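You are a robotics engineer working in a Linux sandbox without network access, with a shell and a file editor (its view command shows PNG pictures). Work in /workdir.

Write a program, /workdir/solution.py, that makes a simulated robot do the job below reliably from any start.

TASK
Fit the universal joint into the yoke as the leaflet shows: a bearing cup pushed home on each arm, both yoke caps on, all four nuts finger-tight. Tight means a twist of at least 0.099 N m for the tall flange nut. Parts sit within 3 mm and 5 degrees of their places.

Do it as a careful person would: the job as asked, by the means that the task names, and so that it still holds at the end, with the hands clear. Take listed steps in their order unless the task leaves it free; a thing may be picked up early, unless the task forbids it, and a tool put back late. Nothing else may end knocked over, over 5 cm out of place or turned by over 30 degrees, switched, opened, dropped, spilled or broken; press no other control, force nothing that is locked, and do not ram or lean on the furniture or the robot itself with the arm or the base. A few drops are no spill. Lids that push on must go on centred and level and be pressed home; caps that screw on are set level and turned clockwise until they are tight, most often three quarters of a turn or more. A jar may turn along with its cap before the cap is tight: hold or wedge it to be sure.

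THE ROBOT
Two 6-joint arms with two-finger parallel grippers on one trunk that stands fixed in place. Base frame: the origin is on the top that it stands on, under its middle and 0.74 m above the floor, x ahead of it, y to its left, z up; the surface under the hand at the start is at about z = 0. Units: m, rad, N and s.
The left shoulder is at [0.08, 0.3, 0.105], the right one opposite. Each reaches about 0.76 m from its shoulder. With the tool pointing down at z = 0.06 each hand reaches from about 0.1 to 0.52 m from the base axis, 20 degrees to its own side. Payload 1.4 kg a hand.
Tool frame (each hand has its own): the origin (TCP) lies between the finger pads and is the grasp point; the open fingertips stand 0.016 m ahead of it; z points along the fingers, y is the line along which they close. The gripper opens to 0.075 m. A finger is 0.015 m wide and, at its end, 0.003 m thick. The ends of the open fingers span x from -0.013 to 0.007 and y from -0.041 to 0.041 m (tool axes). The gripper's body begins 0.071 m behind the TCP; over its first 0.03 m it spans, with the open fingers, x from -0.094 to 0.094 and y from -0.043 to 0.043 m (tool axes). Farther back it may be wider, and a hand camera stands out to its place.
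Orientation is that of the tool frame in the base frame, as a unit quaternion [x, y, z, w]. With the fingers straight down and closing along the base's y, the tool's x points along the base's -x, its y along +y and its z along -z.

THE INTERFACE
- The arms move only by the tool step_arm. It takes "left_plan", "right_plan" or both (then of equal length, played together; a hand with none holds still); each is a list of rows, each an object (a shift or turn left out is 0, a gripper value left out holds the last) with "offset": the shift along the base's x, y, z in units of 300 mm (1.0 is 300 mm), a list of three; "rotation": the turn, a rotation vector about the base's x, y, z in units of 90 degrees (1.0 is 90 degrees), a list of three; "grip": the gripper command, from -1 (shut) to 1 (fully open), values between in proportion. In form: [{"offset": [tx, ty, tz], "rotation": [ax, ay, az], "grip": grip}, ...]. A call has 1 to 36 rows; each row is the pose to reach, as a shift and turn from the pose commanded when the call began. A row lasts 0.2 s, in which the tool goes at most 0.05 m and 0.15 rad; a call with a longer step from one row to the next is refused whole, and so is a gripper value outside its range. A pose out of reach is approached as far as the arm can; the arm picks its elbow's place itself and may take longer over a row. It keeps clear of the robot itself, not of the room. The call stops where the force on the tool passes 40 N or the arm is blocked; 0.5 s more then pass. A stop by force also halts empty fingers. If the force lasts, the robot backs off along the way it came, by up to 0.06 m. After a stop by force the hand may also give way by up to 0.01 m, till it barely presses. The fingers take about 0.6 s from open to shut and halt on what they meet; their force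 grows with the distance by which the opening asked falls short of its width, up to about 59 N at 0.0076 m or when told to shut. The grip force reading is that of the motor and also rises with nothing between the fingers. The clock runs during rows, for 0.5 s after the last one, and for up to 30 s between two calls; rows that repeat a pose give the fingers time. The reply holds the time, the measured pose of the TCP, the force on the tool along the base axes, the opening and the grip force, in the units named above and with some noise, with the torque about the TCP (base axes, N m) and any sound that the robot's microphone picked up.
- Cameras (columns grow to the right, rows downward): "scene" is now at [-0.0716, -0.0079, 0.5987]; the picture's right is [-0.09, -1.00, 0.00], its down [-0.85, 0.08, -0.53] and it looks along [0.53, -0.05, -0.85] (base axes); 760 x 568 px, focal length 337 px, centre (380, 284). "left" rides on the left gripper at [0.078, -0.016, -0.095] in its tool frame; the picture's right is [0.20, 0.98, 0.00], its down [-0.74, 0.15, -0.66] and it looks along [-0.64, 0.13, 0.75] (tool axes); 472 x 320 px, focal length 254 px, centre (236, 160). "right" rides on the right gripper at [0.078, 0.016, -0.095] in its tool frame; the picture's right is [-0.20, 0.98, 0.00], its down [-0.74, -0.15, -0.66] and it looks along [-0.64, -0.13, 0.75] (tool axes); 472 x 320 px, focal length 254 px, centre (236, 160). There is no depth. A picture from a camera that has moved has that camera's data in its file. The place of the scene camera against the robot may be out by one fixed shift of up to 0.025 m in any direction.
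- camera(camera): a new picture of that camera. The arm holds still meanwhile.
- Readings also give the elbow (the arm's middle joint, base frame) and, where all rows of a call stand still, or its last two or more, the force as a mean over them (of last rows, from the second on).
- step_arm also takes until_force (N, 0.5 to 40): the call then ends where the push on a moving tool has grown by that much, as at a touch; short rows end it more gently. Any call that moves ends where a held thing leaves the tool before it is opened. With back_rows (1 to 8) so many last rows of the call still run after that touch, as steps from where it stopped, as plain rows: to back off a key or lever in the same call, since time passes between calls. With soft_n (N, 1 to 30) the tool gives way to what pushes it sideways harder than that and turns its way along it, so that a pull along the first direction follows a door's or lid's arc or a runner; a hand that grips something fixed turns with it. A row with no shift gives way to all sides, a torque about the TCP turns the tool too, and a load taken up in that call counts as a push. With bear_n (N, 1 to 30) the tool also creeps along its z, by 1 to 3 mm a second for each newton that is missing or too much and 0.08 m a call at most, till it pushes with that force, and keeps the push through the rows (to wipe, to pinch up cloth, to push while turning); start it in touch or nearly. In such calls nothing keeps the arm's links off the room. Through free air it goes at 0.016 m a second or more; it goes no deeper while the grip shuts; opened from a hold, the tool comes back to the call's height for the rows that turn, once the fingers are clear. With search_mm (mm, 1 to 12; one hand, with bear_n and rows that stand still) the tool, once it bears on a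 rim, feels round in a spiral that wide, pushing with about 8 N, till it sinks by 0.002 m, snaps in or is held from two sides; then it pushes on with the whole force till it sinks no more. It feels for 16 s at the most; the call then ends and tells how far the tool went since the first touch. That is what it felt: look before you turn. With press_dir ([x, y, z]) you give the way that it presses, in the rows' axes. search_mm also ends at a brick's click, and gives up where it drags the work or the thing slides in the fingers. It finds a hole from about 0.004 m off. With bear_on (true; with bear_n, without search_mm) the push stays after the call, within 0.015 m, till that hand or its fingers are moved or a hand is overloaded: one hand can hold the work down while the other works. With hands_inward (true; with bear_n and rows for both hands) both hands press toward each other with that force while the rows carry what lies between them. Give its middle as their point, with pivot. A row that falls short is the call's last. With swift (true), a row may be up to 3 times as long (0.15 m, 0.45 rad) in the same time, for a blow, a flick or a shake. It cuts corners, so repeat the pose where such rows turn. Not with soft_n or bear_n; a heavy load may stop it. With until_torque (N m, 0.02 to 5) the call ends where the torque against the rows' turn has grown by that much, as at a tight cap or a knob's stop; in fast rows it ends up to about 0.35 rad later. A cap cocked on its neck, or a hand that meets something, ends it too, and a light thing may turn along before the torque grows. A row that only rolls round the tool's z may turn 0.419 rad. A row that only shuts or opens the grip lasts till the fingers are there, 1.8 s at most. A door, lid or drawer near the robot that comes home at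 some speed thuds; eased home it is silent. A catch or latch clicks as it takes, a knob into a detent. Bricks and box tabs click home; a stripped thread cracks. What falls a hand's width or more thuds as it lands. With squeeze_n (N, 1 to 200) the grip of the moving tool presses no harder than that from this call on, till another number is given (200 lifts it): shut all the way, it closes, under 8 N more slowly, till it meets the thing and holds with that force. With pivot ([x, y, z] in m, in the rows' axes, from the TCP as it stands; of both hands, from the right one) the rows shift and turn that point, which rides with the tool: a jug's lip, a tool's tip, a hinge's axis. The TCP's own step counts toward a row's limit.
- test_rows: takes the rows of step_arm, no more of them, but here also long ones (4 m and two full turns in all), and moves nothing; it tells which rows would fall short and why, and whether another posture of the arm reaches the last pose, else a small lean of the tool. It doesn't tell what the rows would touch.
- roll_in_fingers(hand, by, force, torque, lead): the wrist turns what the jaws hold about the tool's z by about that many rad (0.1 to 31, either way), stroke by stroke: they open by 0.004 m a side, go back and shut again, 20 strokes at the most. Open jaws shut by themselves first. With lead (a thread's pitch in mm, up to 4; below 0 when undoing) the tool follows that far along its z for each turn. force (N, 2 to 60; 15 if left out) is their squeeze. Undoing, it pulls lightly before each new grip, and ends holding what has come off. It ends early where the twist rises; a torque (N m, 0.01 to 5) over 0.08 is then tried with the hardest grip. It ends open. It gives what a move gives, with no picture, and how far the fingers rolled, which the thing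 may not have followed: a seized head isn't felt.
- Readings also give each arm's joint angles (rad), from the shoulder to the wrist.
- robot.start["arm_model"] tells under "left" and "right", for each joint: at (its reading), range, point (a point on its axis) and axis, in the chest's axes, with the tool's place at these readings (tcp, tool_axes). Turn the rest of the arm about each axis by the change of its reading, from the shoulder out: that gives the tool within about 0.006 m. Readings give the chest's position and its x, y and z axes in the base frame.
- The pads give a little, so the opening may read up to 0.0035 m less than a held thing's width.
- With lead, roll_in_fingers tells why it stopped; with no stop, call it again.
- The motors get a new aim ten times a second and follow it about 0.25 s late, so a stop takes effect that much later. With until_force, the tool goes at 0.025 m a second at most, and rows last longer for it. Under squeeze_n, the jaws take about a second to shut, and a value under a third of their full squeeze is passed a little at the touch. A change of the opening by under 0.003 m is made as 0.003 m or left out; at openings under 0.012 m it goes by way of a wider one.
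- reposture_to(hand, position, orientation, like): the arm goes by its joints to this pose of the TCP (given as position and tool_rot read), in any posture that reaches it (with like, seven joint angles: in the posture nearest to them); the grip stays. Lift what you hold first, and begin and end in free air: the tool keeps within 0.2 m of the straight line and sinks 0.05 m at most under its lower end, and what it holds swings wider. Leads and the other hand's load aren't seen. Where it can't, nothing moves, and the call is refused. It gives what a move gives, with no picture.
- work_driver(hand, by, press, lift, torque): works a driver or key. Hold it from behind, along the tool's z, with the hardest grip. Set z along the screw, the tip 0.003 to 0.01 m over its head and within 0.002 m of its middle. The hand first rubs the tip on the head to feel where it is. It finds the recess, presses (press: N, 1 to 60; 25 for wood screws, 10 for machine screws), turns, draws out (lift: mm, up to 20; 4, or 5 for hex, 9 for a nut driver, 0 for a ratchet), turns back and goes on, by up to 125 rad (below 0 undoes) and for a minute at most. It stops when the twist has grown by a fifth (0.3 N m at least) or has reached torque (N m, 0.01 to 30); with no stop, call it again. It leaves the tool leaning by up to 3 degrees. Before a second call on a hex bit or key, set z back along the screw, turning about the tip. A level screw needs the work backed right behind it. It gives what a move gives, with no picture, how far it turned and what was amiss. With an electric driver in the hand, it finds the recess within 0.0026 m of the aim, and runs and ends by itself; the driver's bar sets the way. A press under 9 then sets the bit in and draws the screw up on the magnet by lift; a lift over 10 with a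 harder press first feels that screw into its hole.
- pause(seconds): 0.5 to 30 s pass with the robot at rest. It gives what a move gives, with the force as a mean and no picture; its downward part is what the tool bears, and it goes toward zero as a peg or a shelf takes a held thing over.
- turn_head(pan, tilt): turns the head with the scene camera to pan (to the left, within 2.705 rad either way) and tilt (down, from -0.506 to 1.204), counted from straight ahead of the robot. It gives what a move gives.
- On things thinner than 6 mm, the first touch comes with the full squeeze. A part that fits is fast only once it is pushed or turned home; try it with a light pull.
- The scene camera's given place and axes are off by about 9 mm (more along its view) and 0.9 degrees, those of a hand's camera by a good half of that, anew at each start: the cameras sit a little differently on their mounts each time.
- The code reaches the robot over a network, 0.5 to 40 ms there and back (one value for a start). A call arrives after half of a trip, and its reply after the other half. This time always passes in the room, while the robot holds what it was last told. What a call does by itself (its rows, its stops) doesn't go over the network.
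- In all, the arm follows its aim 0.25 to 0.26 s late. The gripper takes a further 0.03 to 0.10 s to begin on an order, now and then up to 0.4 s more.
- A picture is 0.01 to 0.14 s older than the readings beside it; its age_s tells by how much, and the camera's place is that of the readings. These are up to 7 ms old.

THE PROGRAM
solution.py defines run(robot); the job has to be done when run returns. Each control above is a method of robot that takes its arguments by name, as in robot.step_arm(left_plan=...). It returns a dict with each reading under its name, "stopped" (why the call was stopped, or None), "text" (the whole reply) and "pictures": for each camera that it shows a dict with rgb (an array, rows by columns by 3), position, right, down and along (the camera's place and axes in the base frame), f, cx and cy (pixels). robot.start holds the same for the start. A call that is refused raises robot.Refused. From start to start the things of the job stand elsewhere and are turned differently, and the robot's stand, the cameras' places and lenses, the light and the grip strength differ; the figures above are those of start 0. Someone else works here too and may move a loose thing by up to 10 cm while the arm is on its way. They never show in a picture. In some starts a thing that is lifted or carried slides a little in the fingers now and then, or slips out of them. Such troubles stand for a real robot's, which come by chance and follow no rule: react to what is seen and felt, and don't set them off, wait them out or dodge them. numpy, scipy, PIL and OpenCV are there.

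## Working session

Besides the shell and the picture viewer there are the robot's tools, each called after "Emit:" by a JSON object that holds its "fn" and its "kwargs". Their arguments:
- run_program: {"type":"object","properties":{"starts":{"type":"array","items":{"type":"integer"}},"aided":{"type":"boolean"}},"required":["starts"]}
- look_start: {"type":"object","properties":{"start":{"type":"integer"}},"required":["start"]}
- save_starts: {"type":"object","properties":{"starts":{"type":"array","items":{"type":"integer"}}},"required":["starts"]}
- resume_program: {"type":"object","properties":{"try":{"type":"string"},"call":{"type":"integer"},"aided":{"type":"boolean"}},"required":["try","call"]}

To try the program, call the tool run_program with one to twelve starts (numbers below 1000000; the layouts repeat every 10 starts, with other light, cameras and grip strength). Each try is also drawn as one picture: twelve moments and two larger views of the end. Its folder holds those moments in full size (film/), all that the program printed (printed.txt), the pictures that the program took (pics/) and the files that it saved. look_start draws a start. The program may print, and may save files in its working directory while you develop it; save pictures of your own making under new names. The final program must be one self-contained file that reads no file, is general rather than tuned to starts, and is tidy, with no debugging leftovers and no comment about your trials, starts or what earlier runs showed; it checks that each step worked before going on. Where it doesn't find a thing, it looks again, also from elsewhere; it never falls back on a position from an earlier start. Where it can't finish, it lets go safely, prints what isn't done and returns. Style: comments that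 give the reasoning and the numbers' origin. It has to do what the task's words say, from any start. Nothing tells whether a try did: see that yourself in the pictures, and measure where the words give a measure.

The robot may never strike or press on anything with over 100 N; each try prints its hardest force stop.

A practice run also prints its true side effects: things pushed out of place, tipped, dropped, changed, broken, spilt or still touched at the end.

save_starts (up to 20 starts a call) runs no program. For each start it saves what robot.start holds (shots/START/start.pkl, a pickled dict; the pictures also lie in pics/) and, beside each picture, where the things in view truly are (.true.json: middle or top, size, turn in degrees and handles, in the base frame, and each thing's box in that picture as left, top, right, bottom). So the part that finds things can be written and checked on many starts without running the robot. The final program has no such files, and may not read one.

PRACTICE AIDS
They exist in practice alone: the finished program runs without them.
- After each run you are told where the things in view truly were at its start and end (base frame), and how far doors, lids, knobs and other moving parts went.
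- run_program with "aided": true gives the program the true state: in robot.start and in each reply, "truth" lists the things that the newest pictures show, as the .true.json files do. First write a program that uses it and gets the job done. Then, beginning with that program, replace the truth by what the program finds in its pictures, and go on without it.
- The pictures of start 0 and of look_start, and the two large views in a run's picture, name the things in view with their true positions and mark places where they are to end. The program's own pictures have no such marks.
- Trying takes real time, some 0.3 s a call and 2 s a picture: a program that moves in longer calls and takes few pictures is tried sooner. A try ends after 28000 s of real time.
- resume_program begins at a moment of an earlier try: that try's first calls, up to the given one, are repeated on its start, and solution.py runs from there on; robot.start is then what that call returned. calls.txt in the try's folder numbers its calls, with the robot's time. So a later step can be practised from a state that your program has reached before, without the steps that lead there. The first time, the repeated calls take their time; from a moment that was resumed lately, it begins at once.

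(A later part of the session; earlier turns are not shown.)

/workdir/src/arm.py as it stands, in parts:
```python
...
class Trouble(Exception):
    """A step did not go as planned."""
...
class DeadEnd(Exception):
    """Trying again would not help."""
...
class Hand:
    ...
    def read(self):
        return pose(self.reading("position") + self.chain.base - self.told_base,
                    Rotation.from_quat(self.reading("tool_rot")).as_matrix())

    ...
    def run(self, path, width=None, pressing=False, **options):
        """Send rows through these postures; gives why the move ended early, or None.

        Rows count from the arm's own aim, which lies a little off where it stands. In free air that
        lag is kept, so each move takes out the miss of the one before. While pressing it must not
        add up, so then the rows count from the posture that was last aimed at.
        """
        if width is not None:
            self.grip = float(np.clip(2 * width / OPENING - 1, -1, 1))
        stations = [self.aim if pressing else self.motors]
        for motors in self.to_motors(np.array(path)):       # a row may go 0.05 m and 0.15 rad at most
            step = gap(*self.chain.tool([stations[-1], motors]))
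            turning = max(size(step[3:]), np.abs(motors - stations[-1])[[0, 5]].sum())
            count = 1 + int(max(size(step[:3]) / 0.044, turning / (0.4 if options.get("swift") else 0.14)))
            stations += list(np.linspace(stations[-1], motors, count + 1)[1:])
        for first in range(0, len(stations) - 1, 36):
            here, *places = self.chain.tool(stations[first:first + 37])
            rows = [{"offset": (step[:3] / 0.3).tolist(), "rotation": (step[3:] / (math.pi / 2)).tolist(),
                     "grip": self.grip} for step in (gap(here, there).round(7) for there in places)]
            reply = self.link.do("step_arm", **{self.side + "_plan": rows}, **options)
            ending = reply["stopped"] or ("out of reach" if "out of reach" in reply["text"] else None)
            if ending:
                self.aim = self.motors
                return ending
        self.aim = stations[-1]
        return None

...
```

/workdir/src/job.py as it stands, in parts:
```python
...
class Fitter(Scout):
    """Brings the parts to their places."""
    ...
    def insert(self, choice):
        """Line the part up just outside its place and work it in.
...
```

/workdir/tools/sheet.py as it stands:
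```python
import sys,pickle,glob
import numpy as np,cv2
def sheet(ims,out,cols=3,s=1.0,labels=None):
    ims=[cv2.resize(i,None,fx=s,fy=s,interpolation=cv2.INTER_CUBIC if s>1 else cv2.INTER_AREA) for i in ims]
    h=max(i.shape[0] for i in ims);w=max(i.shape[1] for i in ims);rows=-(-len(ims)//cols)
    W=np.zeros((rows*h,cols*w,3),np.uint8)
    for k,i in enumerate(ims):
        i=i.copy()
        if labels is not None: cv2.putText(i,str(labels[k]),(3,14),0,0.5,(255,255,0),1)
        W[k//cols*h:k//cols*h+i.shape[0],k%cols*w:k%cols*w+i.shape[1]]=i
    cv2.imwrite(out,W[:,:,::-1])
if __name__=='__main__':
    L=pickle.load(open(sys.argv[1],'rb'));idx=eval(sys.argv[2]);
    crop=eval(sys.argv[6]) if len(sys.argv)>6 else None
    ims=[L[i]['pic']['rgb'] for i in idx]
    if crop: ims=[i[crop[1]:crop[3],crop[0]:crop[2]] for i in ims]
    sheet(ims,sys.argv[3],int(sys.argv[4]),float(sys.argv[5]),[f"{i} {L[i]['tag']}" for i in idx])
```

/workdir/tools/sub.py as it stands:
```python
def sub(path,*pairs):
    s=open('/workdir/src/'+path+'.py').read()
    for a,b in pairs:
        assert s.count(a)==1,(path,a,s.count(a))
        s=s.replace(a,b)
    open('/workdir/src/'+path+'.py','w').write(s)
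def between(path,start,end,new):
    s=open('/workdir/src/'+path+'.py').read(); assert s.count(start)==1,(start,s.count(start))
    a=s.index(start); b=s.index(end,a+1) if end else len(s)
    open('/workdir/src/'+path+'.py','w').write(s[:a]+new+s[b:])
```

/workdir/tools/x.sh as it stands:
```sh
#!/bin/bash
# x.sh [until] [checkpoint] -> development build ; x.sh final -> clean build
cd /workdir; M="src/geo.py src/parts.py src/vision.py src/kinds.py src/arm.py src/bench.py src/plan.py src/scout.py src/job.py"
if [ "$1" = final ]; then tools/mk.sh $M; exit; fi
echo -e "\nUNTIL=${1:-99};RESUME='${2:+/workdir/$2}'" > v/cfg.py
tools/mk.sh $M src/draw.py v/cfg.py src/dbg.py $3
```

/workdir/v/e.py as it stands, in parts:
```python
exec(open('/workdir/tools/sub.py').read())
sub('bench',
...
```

View /workdir/v/a.png

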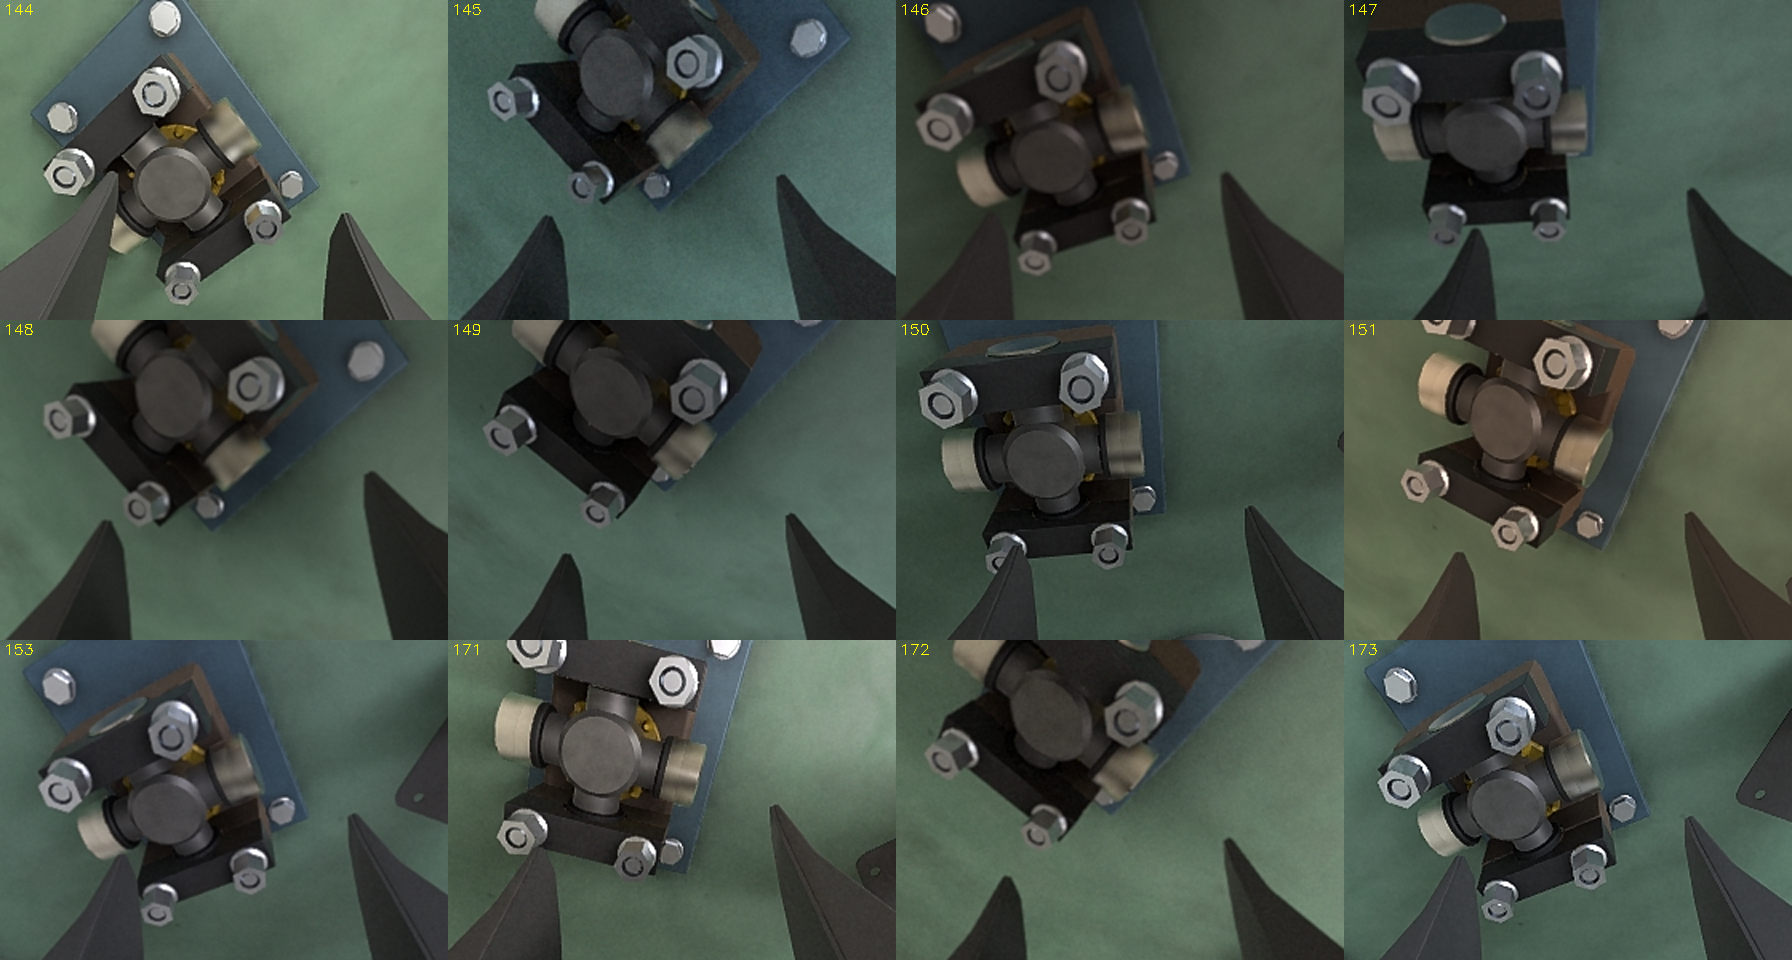

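```bash
cd /workdir && cat src/geo.py | sed -n 55,200p; cat src/parts.py
```

```text
    return pose(-T[:3, :3].T @ T[:3, 3], T[:3, :3].T)


def carry(T, points):
    return np.asarray(points, float) @ T[:3, :3].T + T[:3, 3]


def carry_each(poses, points):
    return np.asarray(points, float) @ poses[..., :3, :3].swapaxes(-1, -2) + poses[..., None, :3, 3]


def gap(A, B):
    """Shift and turn (six numbers, outer axes) that take pose A to pose B."""
    return np.r_[B[:3, 3] - A[:3, 3], turn_vector(B[:3, :3] @ A[:3, :3].T)]


def nudged(T, step):
    """The pose whose gap from T is step."""
    return pose(T[:3, 3] + step[:3], turn(step[3:]) @ T[:3, :3])


def size(vector):
    return float(np.linalg.norm(vector))


def unit(vectors):
    vectors = np.asarray(vectors, float)
    return vectors / (np.linalg.norm(vectors, axis=-1, keepdims=True) + 1e-12)


def wrap(angle, period=2 * math.pi):
    return (angle + period / 2) % period - period / 2


def heading(vector):
    return math.atan2(vector[1], vector[0])


def circle(centre, axis, radius, count, arc=(0, 360)):
    """Points round an axis. Round a level axis the arc from 0 to 180 degrees is the lower half."""
    u = unit(np.cross(axis, EZ if abs(unit(axis)[2]) < 0.9 else EY))
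    angles = (arc[0] + (np.arange(count)[:, None] + 0.5) / count * (arc[1] - arc[0])) * DEG
    return np.add(centre, radius * (np.cos(angles) * u + np.sin(angles) * np.cross(unit(axis), u)))


def grid(*axes):
    return np.array(list(itertools.product(*axes)), float)


def segment_distance(points, a, b):
    along = np.clip(((points - a) * (b - a)).sum(-1, keepdims=True) / (((b - a) ** 2).sum(-1, keepdims=True) + 1e-12), 0, 1)
    return np.linalg.norm(points - a - along * (b - a), axis=-1)


def belief(shift_mm, turn_deg, axes=np.eye(3)):
    """How firmly a pose is known (inverse covariance), from its spreads along and about the axes."""
    spreads = np.r_[np.ones(3) * shift_mm * MM, np.ones(3) * turn_deg * DEG]
    both = np.kron(np.eye(2), axes)
    return both @ np.diag(spreads ** -2.0) @ both.T


# ---------------------------------------------------------------- shapes

class Shape:
    """A part as a camera sees it: edges to look for, convex pieces that hide things. Given in mm."""

    def __init__(self):
        self.points, self.tangents = np.zeros((0, 3)), np.zeros((0, 3))
        self.weights, self.radii = np.zeros(0), np.zeros(0)
        self.pieces = []        # the corners and the face planes of each
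        self.planes, self.first_plane, self.corners = np.zeros((0, 4)), [], np.zeros((0, 3))
        self.reach = 0.0
        self.spots, self.spot_colours = np.zeros((0, 3)), []

    def _edge(self, points, tangents, weight, radius=0.0):
        count = len(points)
        self.points = np.vstack([self.points, np.asarray(points) * MM])
        self.tangents = np.vstack([self.tangents, np.broadcast_to(unit(tangents), (count, 3))])
        self.weights = np.r_[self.weights, np.full(count, weight)]
        self.radii = np.r_[self.radii, np.full(count, radius * MM)]

    def line(self, a, b, count, weight=1.0, radius=0.0):
        a, b = np.array(a, float), np.array(b, float)
        self._edge(a + np.outer((np.arange(count) + 0.7) / (count + 0.4), b - a), b - a, weight, radius)

    def ring(self, centre, axis, radius, count, weight=1.0, arc=(0, 360)):
        points = circle(centre, axis, radius, count, arc)
        self._edge(points, np.cross(axis, points - centre), weight)

    def flanks(self, a, b, radius, count, weight=1.0):
        """The two outlines of a cylinder; they move round it with the eye."""
        for side in (1, -1):
            self.line(a, b, count, weight, side * radius)

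    def paint(self, colour, spots):
        """Points of the surface that have a telling colour."""
        self.spots = np.vstack([self.spots, np.array(spots, float) * MM])
        self.spot_colours += [colour] * len(spots)

    def solid(self, corners):
        corners = np.array(corners, float) * MM
        planes = np.unique(ConvexHull(corners).equations.round(7), axis=0)
        self.pieces.append((corners, planes))
        self.first_plane.append(len(self.planes))
        self.planes, self.corners = np.vstack([self.planes, planes]), np.vstack([self.corners, corners])
        self.reach = np.linalg.norm(self.corners, axis=1).max()

    def block(self, xs, ys, zs):
        self.solid(grid(xs, ys, zs))

    def rod(self, a, b, radius, end_radius=None, sides=12):
        axis = np.subtract(b, a)
        self.solid(np.vstack([circle(a, axis, radius, sides), circle(b, axis, end_radius or radius, sides)]))

    def outline(self, eye):
        """Edge points as seen from the eye (in the part's frame)."""
        to_eye = eye - self.points
        to_eye -= self.tangents * (to_eye * self.tangents).sum(1, keepdims=True)
        sine = np.clip(np.abs(self.radii) / (np.linalg.norm(to_eye, axis=1) + 1e-9), 0, 1)[:, None]
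        to_eye, radii = unit(to_eye), self.radii[:, None]
        return self.points + radii * np.sqrt(1 - sine ** 2) * np.cross(self.tangents, to_eye) + np.abs(radii) * sine * to_eye

    def hides(self, eye, points, margin):
        """Which points are behind or in a piece, grown by the margin, as seen from the eye."""
        if not len(points):
            return np.zeros(0, bool)
        depth = (points @ self.planes[:, :3].T + self.planes[:, 3] - margin).astype(np.float32)
        slope = ((eye - points) @ self.planes[:, :3].T).astype(np.float32)
        with np.errstate(divide="ignore", invalid="ignore"):
            crossing = -depth / slope
        enter = np.maximum.reduceat(np.where(slope < 0, crossing, 0), self.first_plane, axis=1)
        leave = np.minimum.reduceat(np.where(slope >= 0, crossing, 1), self.first_plane, axis=1)
        return (np.maximum(enter, 0) < np.minimum(leave, 1)).any(1)

    def distance(self, points):
        """A lower bound of each point's distance from the part, below 0 inside it."""
        points = np.ascontiguousarray(points.T, np.float32)
        nearest = np.full(points.shape[1], np.inf, np.float32)
        for corners, planes in self.pieces:
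            low, high = (limit.astype(np.float32)[:, None] for limit in (corners.min(0), corners.max(0)))
            distance = np.sqrt((np.maximum(np.maximum(low - points, points - high), 0) ** 2).sum(0))
            close = np.flatnonzero(distance <= np.maximum(nearest, 0))       # only there do the faces matter
            faces = (planes[:, :3].astype(np.float32) @ points[:, close] + planes[:, 3:].astype(np.float32)).max(0)
            distance[close] = np.where(distance[close] > 0, np.maximum(distance[close], faces), faces)
            nearest = np.minimum(nearest, distance)
        return nearest


# The measures below (mm) are those of the kit and of the gripper, taken from close pictures.
# The yoke's frame: origin on the bench under its middle, x from saddle to saddle, z up.
AXIS_HEIGHT = 66        # top of the saddles, and the height of the seated spider's arms
STUD_X, STUD_Y, STUD_TOP = 33, 23, 97
PLATE_TOP, BOARD_TOP = 10, 8
ARM_END = 38.5          # half the spider's span
CUP_HALF, CUP_RADIUS, CUP_SEAL = 8.5, 13.5, 3.2
CAP_HEIGHT, NUT_HEIGHT = 19, 13


def yoke_shape():
    s, top = Shape(), AXIS_HEIGHT
    s.block((-70, 70), (-52, 52), (0, PLATE_TOP))
    s.rod((0, 0, PLATE_TOP), (0, 0, 32), 24)
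    s.block((-40.5, 40.5), (-32.5, 32.5), (32, 42))
    s.rod((0, 0, top - 15.7), (0, 0, top - 12.5), 22.6, sides=24)
    s.ring((0, 0, top - 12.5), EZ, 22.6, 48)
    s.ring((0, 0, top - 15.7), EZ, 22.6, 48)
    s.paint("yellow", np.vstack([circle((0, 0, top - 12.5), EZ, r, 12) for r in (8, 18)]))
    s.paint("blue", np.vstack([grid((-64, -48, 48, 64), (-20, 0, 20), [PLATE_TOP]),
                               grid((-36, -12, 12, 36), (-45, 45), [PLATE_TOP])]))
    for a in (1, -1):
        s.line((-69.7, a * 51.8, 8.6), (69.7, a * 51.8, 8.6), 24)
        s.line((a * 69.7, -51.8, 8.6), (a * 69.7, 51.8, 8.6), 18)
        s.line((-40, a * 32.7, 34), (40, a * 32.7, 34), 14, 0.4)
        s.line((a * 40.7, -32, 34), (a * 40.7, 32, 34), 12, 0.4)
        s.block((a * 25, a * 41), (-32.8, 32.8), (42, top - 14))
        for x in (25, 41):
            s.ring((a * x, 0, top), EX, 14, 14, arc=(10, 170))
        for b in (1, -1):
            foot, head = (a * STUD_X, b * STUD_Y, top), (a * STUD_X, b * STUD_Y, STUD_TOP - 1)
            s.rod(foot, head, 4)
            s.flanks(foot, head, 4, 10)
            s.ring(foot, EZ, 4, 10)
            s.ring(head + EZ, EZ, 3, 10)
            s.paint("bright", np.linspace(foot, head, 5)[1:])
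            pin = np.array([a * 14.55, b * 14.55, top - 12.5])
            s.rod(pin, pin + 9 * EZ, 2.6, sides=8)
            s.flanks(pin, pin + 5 * EZ, 2.6, 2, 0.5)
            s.rod((a * 56, b * 38, PLATE_TOP), (a * 56, b * 38, 15), 7.5, sides=8)
            s.ring((a * 56, b * 38, 11), EZ, 8.3, 14, 0.5)
            s.paint("bright", [(a * 56, b * 38, 15)])
            s.block((a * 25, a * 41), (b * 14, b * 32.8), (42, top))
            s.solid([(a * x, b * y, top - z) for x in (25, 41) for y, z in ((3, 14), (14, 14), (14, 4))])
            s.paint("brown", grid((a * 27, a * 39), (b * 16.5, b * 30), [top]))
            for x in (25, 41):
                s.line((a * x, b * 14, top), (a * x, b * 32.8, top), 6)
                s.line((a * x, b * 32.8, 42), (a * x, b * 32.8, top), 7)
            for y in (14, 32.8):
                s.line((a * 25, b * y, top), (a * 41, b * y, top), 5)
    return s


def above_plate(yoke):
    """The yoke without its plate, on which a part may lie."""
    s = Shape()
    s.pieces = yoke.pieces[1:]
    return s


def spider_shape():
    s = Shape()
    s.rod(-9.5 * EZ, 9.5 * EZ, 17, sides=16)
    for face in (EZ, -EZ):
        s.rod(9.5 * face, 12 * face, 17, 14.5, sides=16)
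        s.ring(12 * face, EZ, 14.5, 28, 0.5)
        s.ring(9.5 * face, EZ, 17, 28)
        s.paint("dull", np.vstack([circle(12 * face, EZ, r, 8) for r in (5, 11)]))
    for arm in (EX, -EX, EY, -EY):
        s.rod(12 * arm, 24 * arm, 10)
        s.rod(24 * arm, (ARM_END - 1.6) * arm, 8)
        s.flanks(16 * arm, 24 * arm, 10, 3)
        s.flanks(24 * arm, (ARM_END - 1.6) * arm, 8, 5)
        s.ring(24 * arm, arm, 10, 16, 0.5)
        s.ring(24 * arm, arm, 8, 16)
        s.ring((ARM_END - 1.6) * arm, arm, 8, 14, 0.5)
        s.ring(ARM_END * arm, arm, 6.6, 14)
        s.paint("dull", circle(21 * arm, arm, 10, 8))
        s.paint("bright", np.vstack([circle(x * arm, arm, 8, 10) for x in (27, 33)]))
    return s


def cup_shape():
    """The mouth, with its black seal and its red inside, faces +x."""
    s, end, chamfer, seal = Shape(), CUP_HALF * EX, (1 - CUP_HALF) * EX, (CUP_HALF - CUP_SEAL) * EX
    s.rod(-end, chamfer, 12.75, CUP_RADIUS, sides=20)
    s.rod(chamfer, seal, CUP_RADIUS, sides=20)
    s.rod(seal, end, 13, sides=20)
    s.flanks(chamfer, seal, CUP_RADIUS, 7)
    for centre, radius in ((-end, 12.75), (chamfer, CUP_RADIUS), (seal, CUP_RADIUS), (end, 13)):
        s.ring(centre, EX, radius, 36)
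    s.paint("dark", np.vstack([circle((seal + end) / 2, EX, 13, 24), circle(end, EX, 11, 12)]))
    s.paint("red", circle(end, EX, 4.5, 10))
    s.paint("bright", np.vstack([circle(x * EX, EX, CUP_RADIUS, 12) for x in (-5, 2)]))
    return s


def cap_shape():
    """The origin lies in the middle of the block; the arch opens to -z."""
    s, h = Shape(), CAP_HEIGHT / 2
    s.block((-33, 33), (-8, 8), (14 - h, h))
    s.paint("dull", np.vstack([grid(np.linspace(-30, 30, 11), (-5, 5), [h]), grid((-29, -18, 18, 29), (-5, 5), [-h]),
                               grid((-29, -18, 18, 29), (-8, 8), (-5, 5))]))
    for a in (1, -1):
        s.block((a * 14, a * 33), (-8, 8), (-h, h))
        s.solid([(a * x, y, z - h) for y in (-8, 8) for x, z in ((3, 14), (14, 14), (14, 4))])
        s.line((-33, a * 7.9, h), (33, a * 7.9, h), 24)
        s.ring((0, a * 7.9, -h), EY, 14, 16, arc=(190, 350))
        for z in (-h, h):
            s.line((a * 33, -8, z), (a * 33, 8, z), 6)
            s.ring((a * STUD_Y, 0, z), EZ, 4.35, 16)
        for b in (1, -1):
            s.line((a * 33, b * 7.9, -h), (a * 33, b * 7.9, h), 6)
            s.line((a * 14, b * 7.9, -h), (a * 33, b * 7.9, -h), 6)
    return s


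def nut_shape():
    """The origin lies at half height; the flange is at -z and two flats face along y."""
    s, h = Shape(), NUT_HEIGHT / 2
    corners = [7.45 * np.array([math.cos(k * 60 * DEG), math.sin(k * 60 * DEG), 0]) for k in range(7)]
    s.rod(-h * EZ, (1 - h) * EZ, 8.2)
    s.solid([corner + z * EZ for corner in corners for z in (1 - h, h)])
    s.ring(h * EZ, EZ, 4, 20)
    s.ring(-h * EZ, EZ, 4, 20)
    s.ring((0.7 - h) * EZ, EZ, 8.2, 28)
    for a, b in zip(corners, corners[1:]):
        s.line(a + h * EZ, b + h * EZ, 4)
        s.line(a + (2.2 - h) * EZ, b + (2.2 - h) * EZ, 4, 0.7)
        s.line(a + (2.2 - h) * EZ, a + h * EZ, 4, 0.8)
        s.paint("grey", [(a + b) / 2 + z * EZ for z in (-1, 3)])
    for z in (-h, h):
        s.paint("grey", circle(z * EZ, EZ, 5.4, 12))
        s.paint("dull", circle(z * EZ, EZ, 1.8, 8))
    return s


# A finger's sections from the tip back: z, front x, back x, inner face's y, outer face's y.
FINGER_SECTIONS = ((14.8, 5.9, -4.8, 0.1, 2.8), (4.8, 6.1, -14.3, 0.1, 4.6), (-5.2, 6, -23, 0.4, 6.3),
                   (-18.2, 6.5, -34.7, 1.2, 9.4), (-33.2, 6.5, -48.4, 2.2, 16), (-49.2, 6.4, -62.6, 3.1, 22.6))


def finger_shape(side):
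    """One finger in the tool's frame, as it stands when the gripper is shut."""
    s = Shape()
    sections = [np.array([(front, side * inner, z), (front, side * outer, z), (back, side * inner, z),
                          (back, side * (0.4 * inner + 0.6 * outer), z)])
                for z, front, back, inner, outer in FINGER_SECTIONS]
    s.line(sections[0][0], sections[0][1], 2, 2)
    s.line(sections[0][0], sections[0][2], 4)
    for a, b in zip(sections, sections[1:]):
        s.solid(np.vstack([a, b]))
        s.line(a[1], b[1], 7)
        s.line(a[2], b[2], 7)
        s.paint("dull", [(a + b).mean(0) / 2 * [0, 1, 1] + 6.6 * EX])
    s.block((-94, 7), (side * 3, side * 25), (-72, -49))
    return s


def finger_skin():
    """Points on the finger at +y, close enough together that no stud fits between them.

    It is taken as a plain wedge, a little fuller than it looks.
    """
    points = []
    for z in (16, 12, 7, 1, -5, -11, -17, -24, -32, -40, -48):
        back, outer = np.interp(z, (-48, 12.5, 16), (-62, -7, -7)), np.interp(z, (-48, 16), (22, 2.6))
        points += list(np.linspace((7, outer, z), (back, outer, z), 2 + int((7 - back) / 7)))
        points += [(x, y, z) for x in (7, back) for y in np.linspace(0, outer, 2 + int(outer / 7))[:-1]]
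    return np.array(points) * MM


def cradle_shape():
    """The rails that a cup lies between on the parts board, in the cup's frame; as wide as the open fingers."""
    s = Shape()
    s.block((-13, 13), (-23, 23), (-22, -6.5))
    return s


def leaflet_shape():
    """The leaflet on its stand, as a wedge. It faces -y; the origin is under its middle."""
    s = Shape()
    s.solid([(x, y, z) for x in (-210, 210) for y, z in ((-96, 0), (40, 265), (60, 265), (96, 0))])
    return s


CRADLE, LEAFLET, FINGER_SKIN = cradle_shape(), leaflet_shape(), finger_skin()
YOKE, SPIDER, CUP, CAP, NUT = yoke_shape(), spider_shape(), cup_shape(), cap_shape(), nut_shape()
YOKE_ABOVE_PLATE = above_plate(YOKE)
FINGERS = {side: finger_shape(side) for side in (1, -1)}
```

```bash
cd /workdir && python3 - <<'EOF'
import sys,glob,numpy as np; sys.path.insert(0,'/workdir/tools')
from sheet import sheet
from PIL import Image
ims=[];lab=[]
for s in (144,148):
    d=f'runs/055_start{s}'
    fs=sorted(glob.glob(d+'/pics/*.png'),key=lambda f:int(f.split('/')[-1].split('_')[0]))
    fs=[f for f in fs if 250<int(f.split('/')[-1].split('_')[0])<360 and 'scene' not in f][::4][:12]
    for f in fs:
        ims.append(np.array(Image.open(f).convert('RGB'))[0:220,66:406]); lab.append(f'{s} '+f.split('/')[-1][:-4])
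sheet(ims,'/workdir/v/a.png',6,0.9,lab)
EOF
```

```text
(no output)
```

View /workdir/v/a.png

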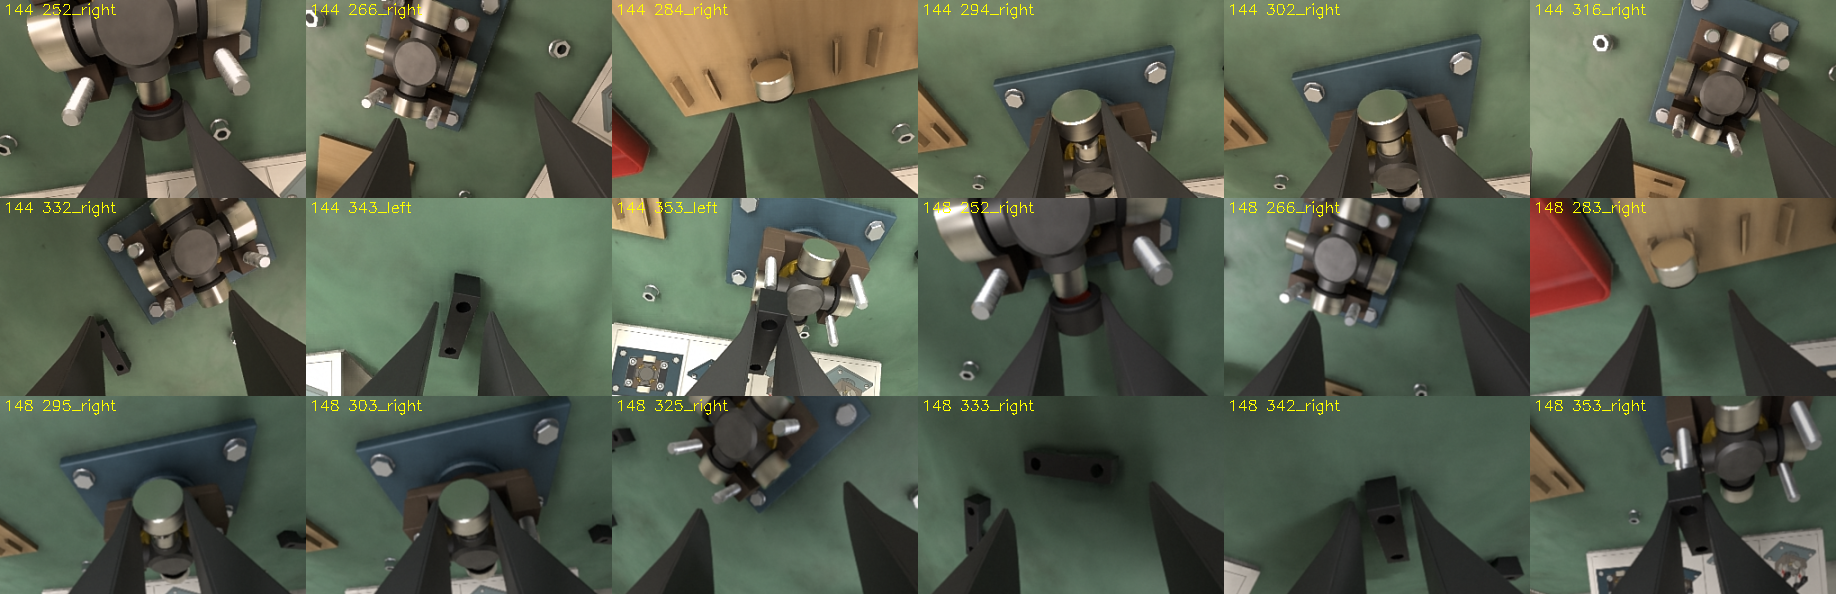

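```bash
cd /workdir && grep -n "> put\|> achieve" runs/053_start134/log.txt | head -5; cat > v/ex.py <<'EOF'

def _work1(f):
    raise DeadEnd('test')
Fitter.work=_work1
EOF
N=$(grep -m1 "> put " runs/053_start134/log.txt | sed 's/\[\([0-9]*\)\].*/\1/'); echo $N; tools/x.sh 99 runs/053_start134/ck_$(printf %04d $N).pkl v/ex.py
```

```text
3:[5] > achieve the spider t=7.3 real=14
47:[29] > put t=66.7 real=111
110:[53] > achieve the cup of the first saddle t=98.8 real=147
191:[86] > put t=170.3 real=279
196:[87] > put_down Choice(5.0 right w=None short=None  place[280.0 140.0 13.5 0.0 0.0 60.0]) t=170.3 real=285
29
```

```bash
cd /workdir && tools/x.sh 99 runs/053_start134/ck_0086.pkl v/ex.py
```

```text
(no output)
```

Emit:
{"fn": "resume_program", "kwargs": {"try": "053_start134", "call": 86}}

```text
start 134: the program ran to its end; ended at 193 s after 10 calls; force stops 0; side effects: none; picture: runs/056_start134/film.png
truly, at the start (base frame, m): new joint spider middle [0.175, 0.176, 0.012], turned -137.0 degrees; bearing cup middle [0.263, -0.201, 0.022], turned -90.0 degrees; bearing cup middle [0.263, -0.257, 0.022], turned -90.0 degrees; bearing cup middle [0.263, -0.313, 0.022], turned -90.0 degrees; bearing cup middle [0.262, -0.369, 0.022], turned -90.0 degrees; yoke cap middle [0.222, 0.08, 0.01], turned 173.0 degrees; yoke cap middle [0.413, 0.262, 0.01], turned -24.0 degrees; tall flange nut middle [0.142, -0.447, 0.007], turned -141.0 degrees; tall flange nut middle [0.365, -0.203, 0.007], turned 70.0 degrees; tall flange nut middle [0.389, -0.002, 0.007], turned 126.0 degrees; tall flange nut middle [0.161, -0.052, 0.007], turned 172.0 degrees; joint parts board middle [0.231, -0.285, 0.008], turned -90.0 degrees; universal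 joint leaflet middle [0.535, -0.06, 0.133], turned -90.0 degrees; scrap tray middle [0.275, -0.51, 0.015], turned -90.0 degrees; brown float middle [0.325, -0.64, 0.01], turned -90.0 degrees; new float middle [0.235, -0.64, 0.01], turned -90.0 degrees
truly, at the end (base frame, m): new joint spider middle [0.275, -0.046, 0.066], turned -90.0 degrees; bearing cup middle [0.263, -0.201, 0.022], turned -90.0 degrees; bearing cup middle [0.277, 0.156, 0.014], turned -28.0 degrees; bearing cup middle [0.263, -0.313, 0.022], turned -90.0 degrees; bearing cup middle [0.262, -0.369, 0.022], turned -90.0 degrees; yoke cap middle [0.222, 0.08, 0.01], turned 173.0 degrees; yoke cap middle [0.413, 0.262, 0.01], turned -24.0 degrees; tall flange nut middle [0.142, -0.447, 0.007], turned -141.0 degrees; tall flange nut middle [0.365, -0.203, 0.007], turned 70.0 degrees; tall flange nut middle [0.389, -0.002, 0.007], turned 126.0 degrees; tall flange nut middle [0.161, -0.052, 0.007], turned 172.0 degrees; joint parts board middle [0.231, -0.285, 0.008], turned -90.0 degrees; scrap tray middle [0.275, -0.51, 0.015], turned -90.0 degrees; brown float middle [0.325, -0.64, 0.01], turned -90.0 degrees; universal joint leaflet middle [0.535, -0.06, 0.133], turned -90.0 degrees; new float middle [0.235, -0.64, 0.01], turned -90.0 degrees
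Stopped: test.
Not done: the cup of the first saddle, the cup of the second saddle, the cup of the first free arm, the cup of the second free arm, the first cap, the second cap, the first nut, the second nut, the third nut, the fourth nut.
```

```bash
cd /workdir && cat > /tmp/e6.py <<'EOF'
exec(open('/workdir/tools/sub.py').read())
sub('arm',
('''        if width is not None:
            self.grip = float''','''        if not np.isfinite(path).all():
            raise Trouble("a move is out of reach")
        if width is not None:
            self.grip = float'''))
EOF
python3 /tmp/e6.py; tools/x.sh; df -h /workdir | tail -1; du -sh runs
```

```text
/dev/vda        252G   18G   64G  22% /
16G	runs
```

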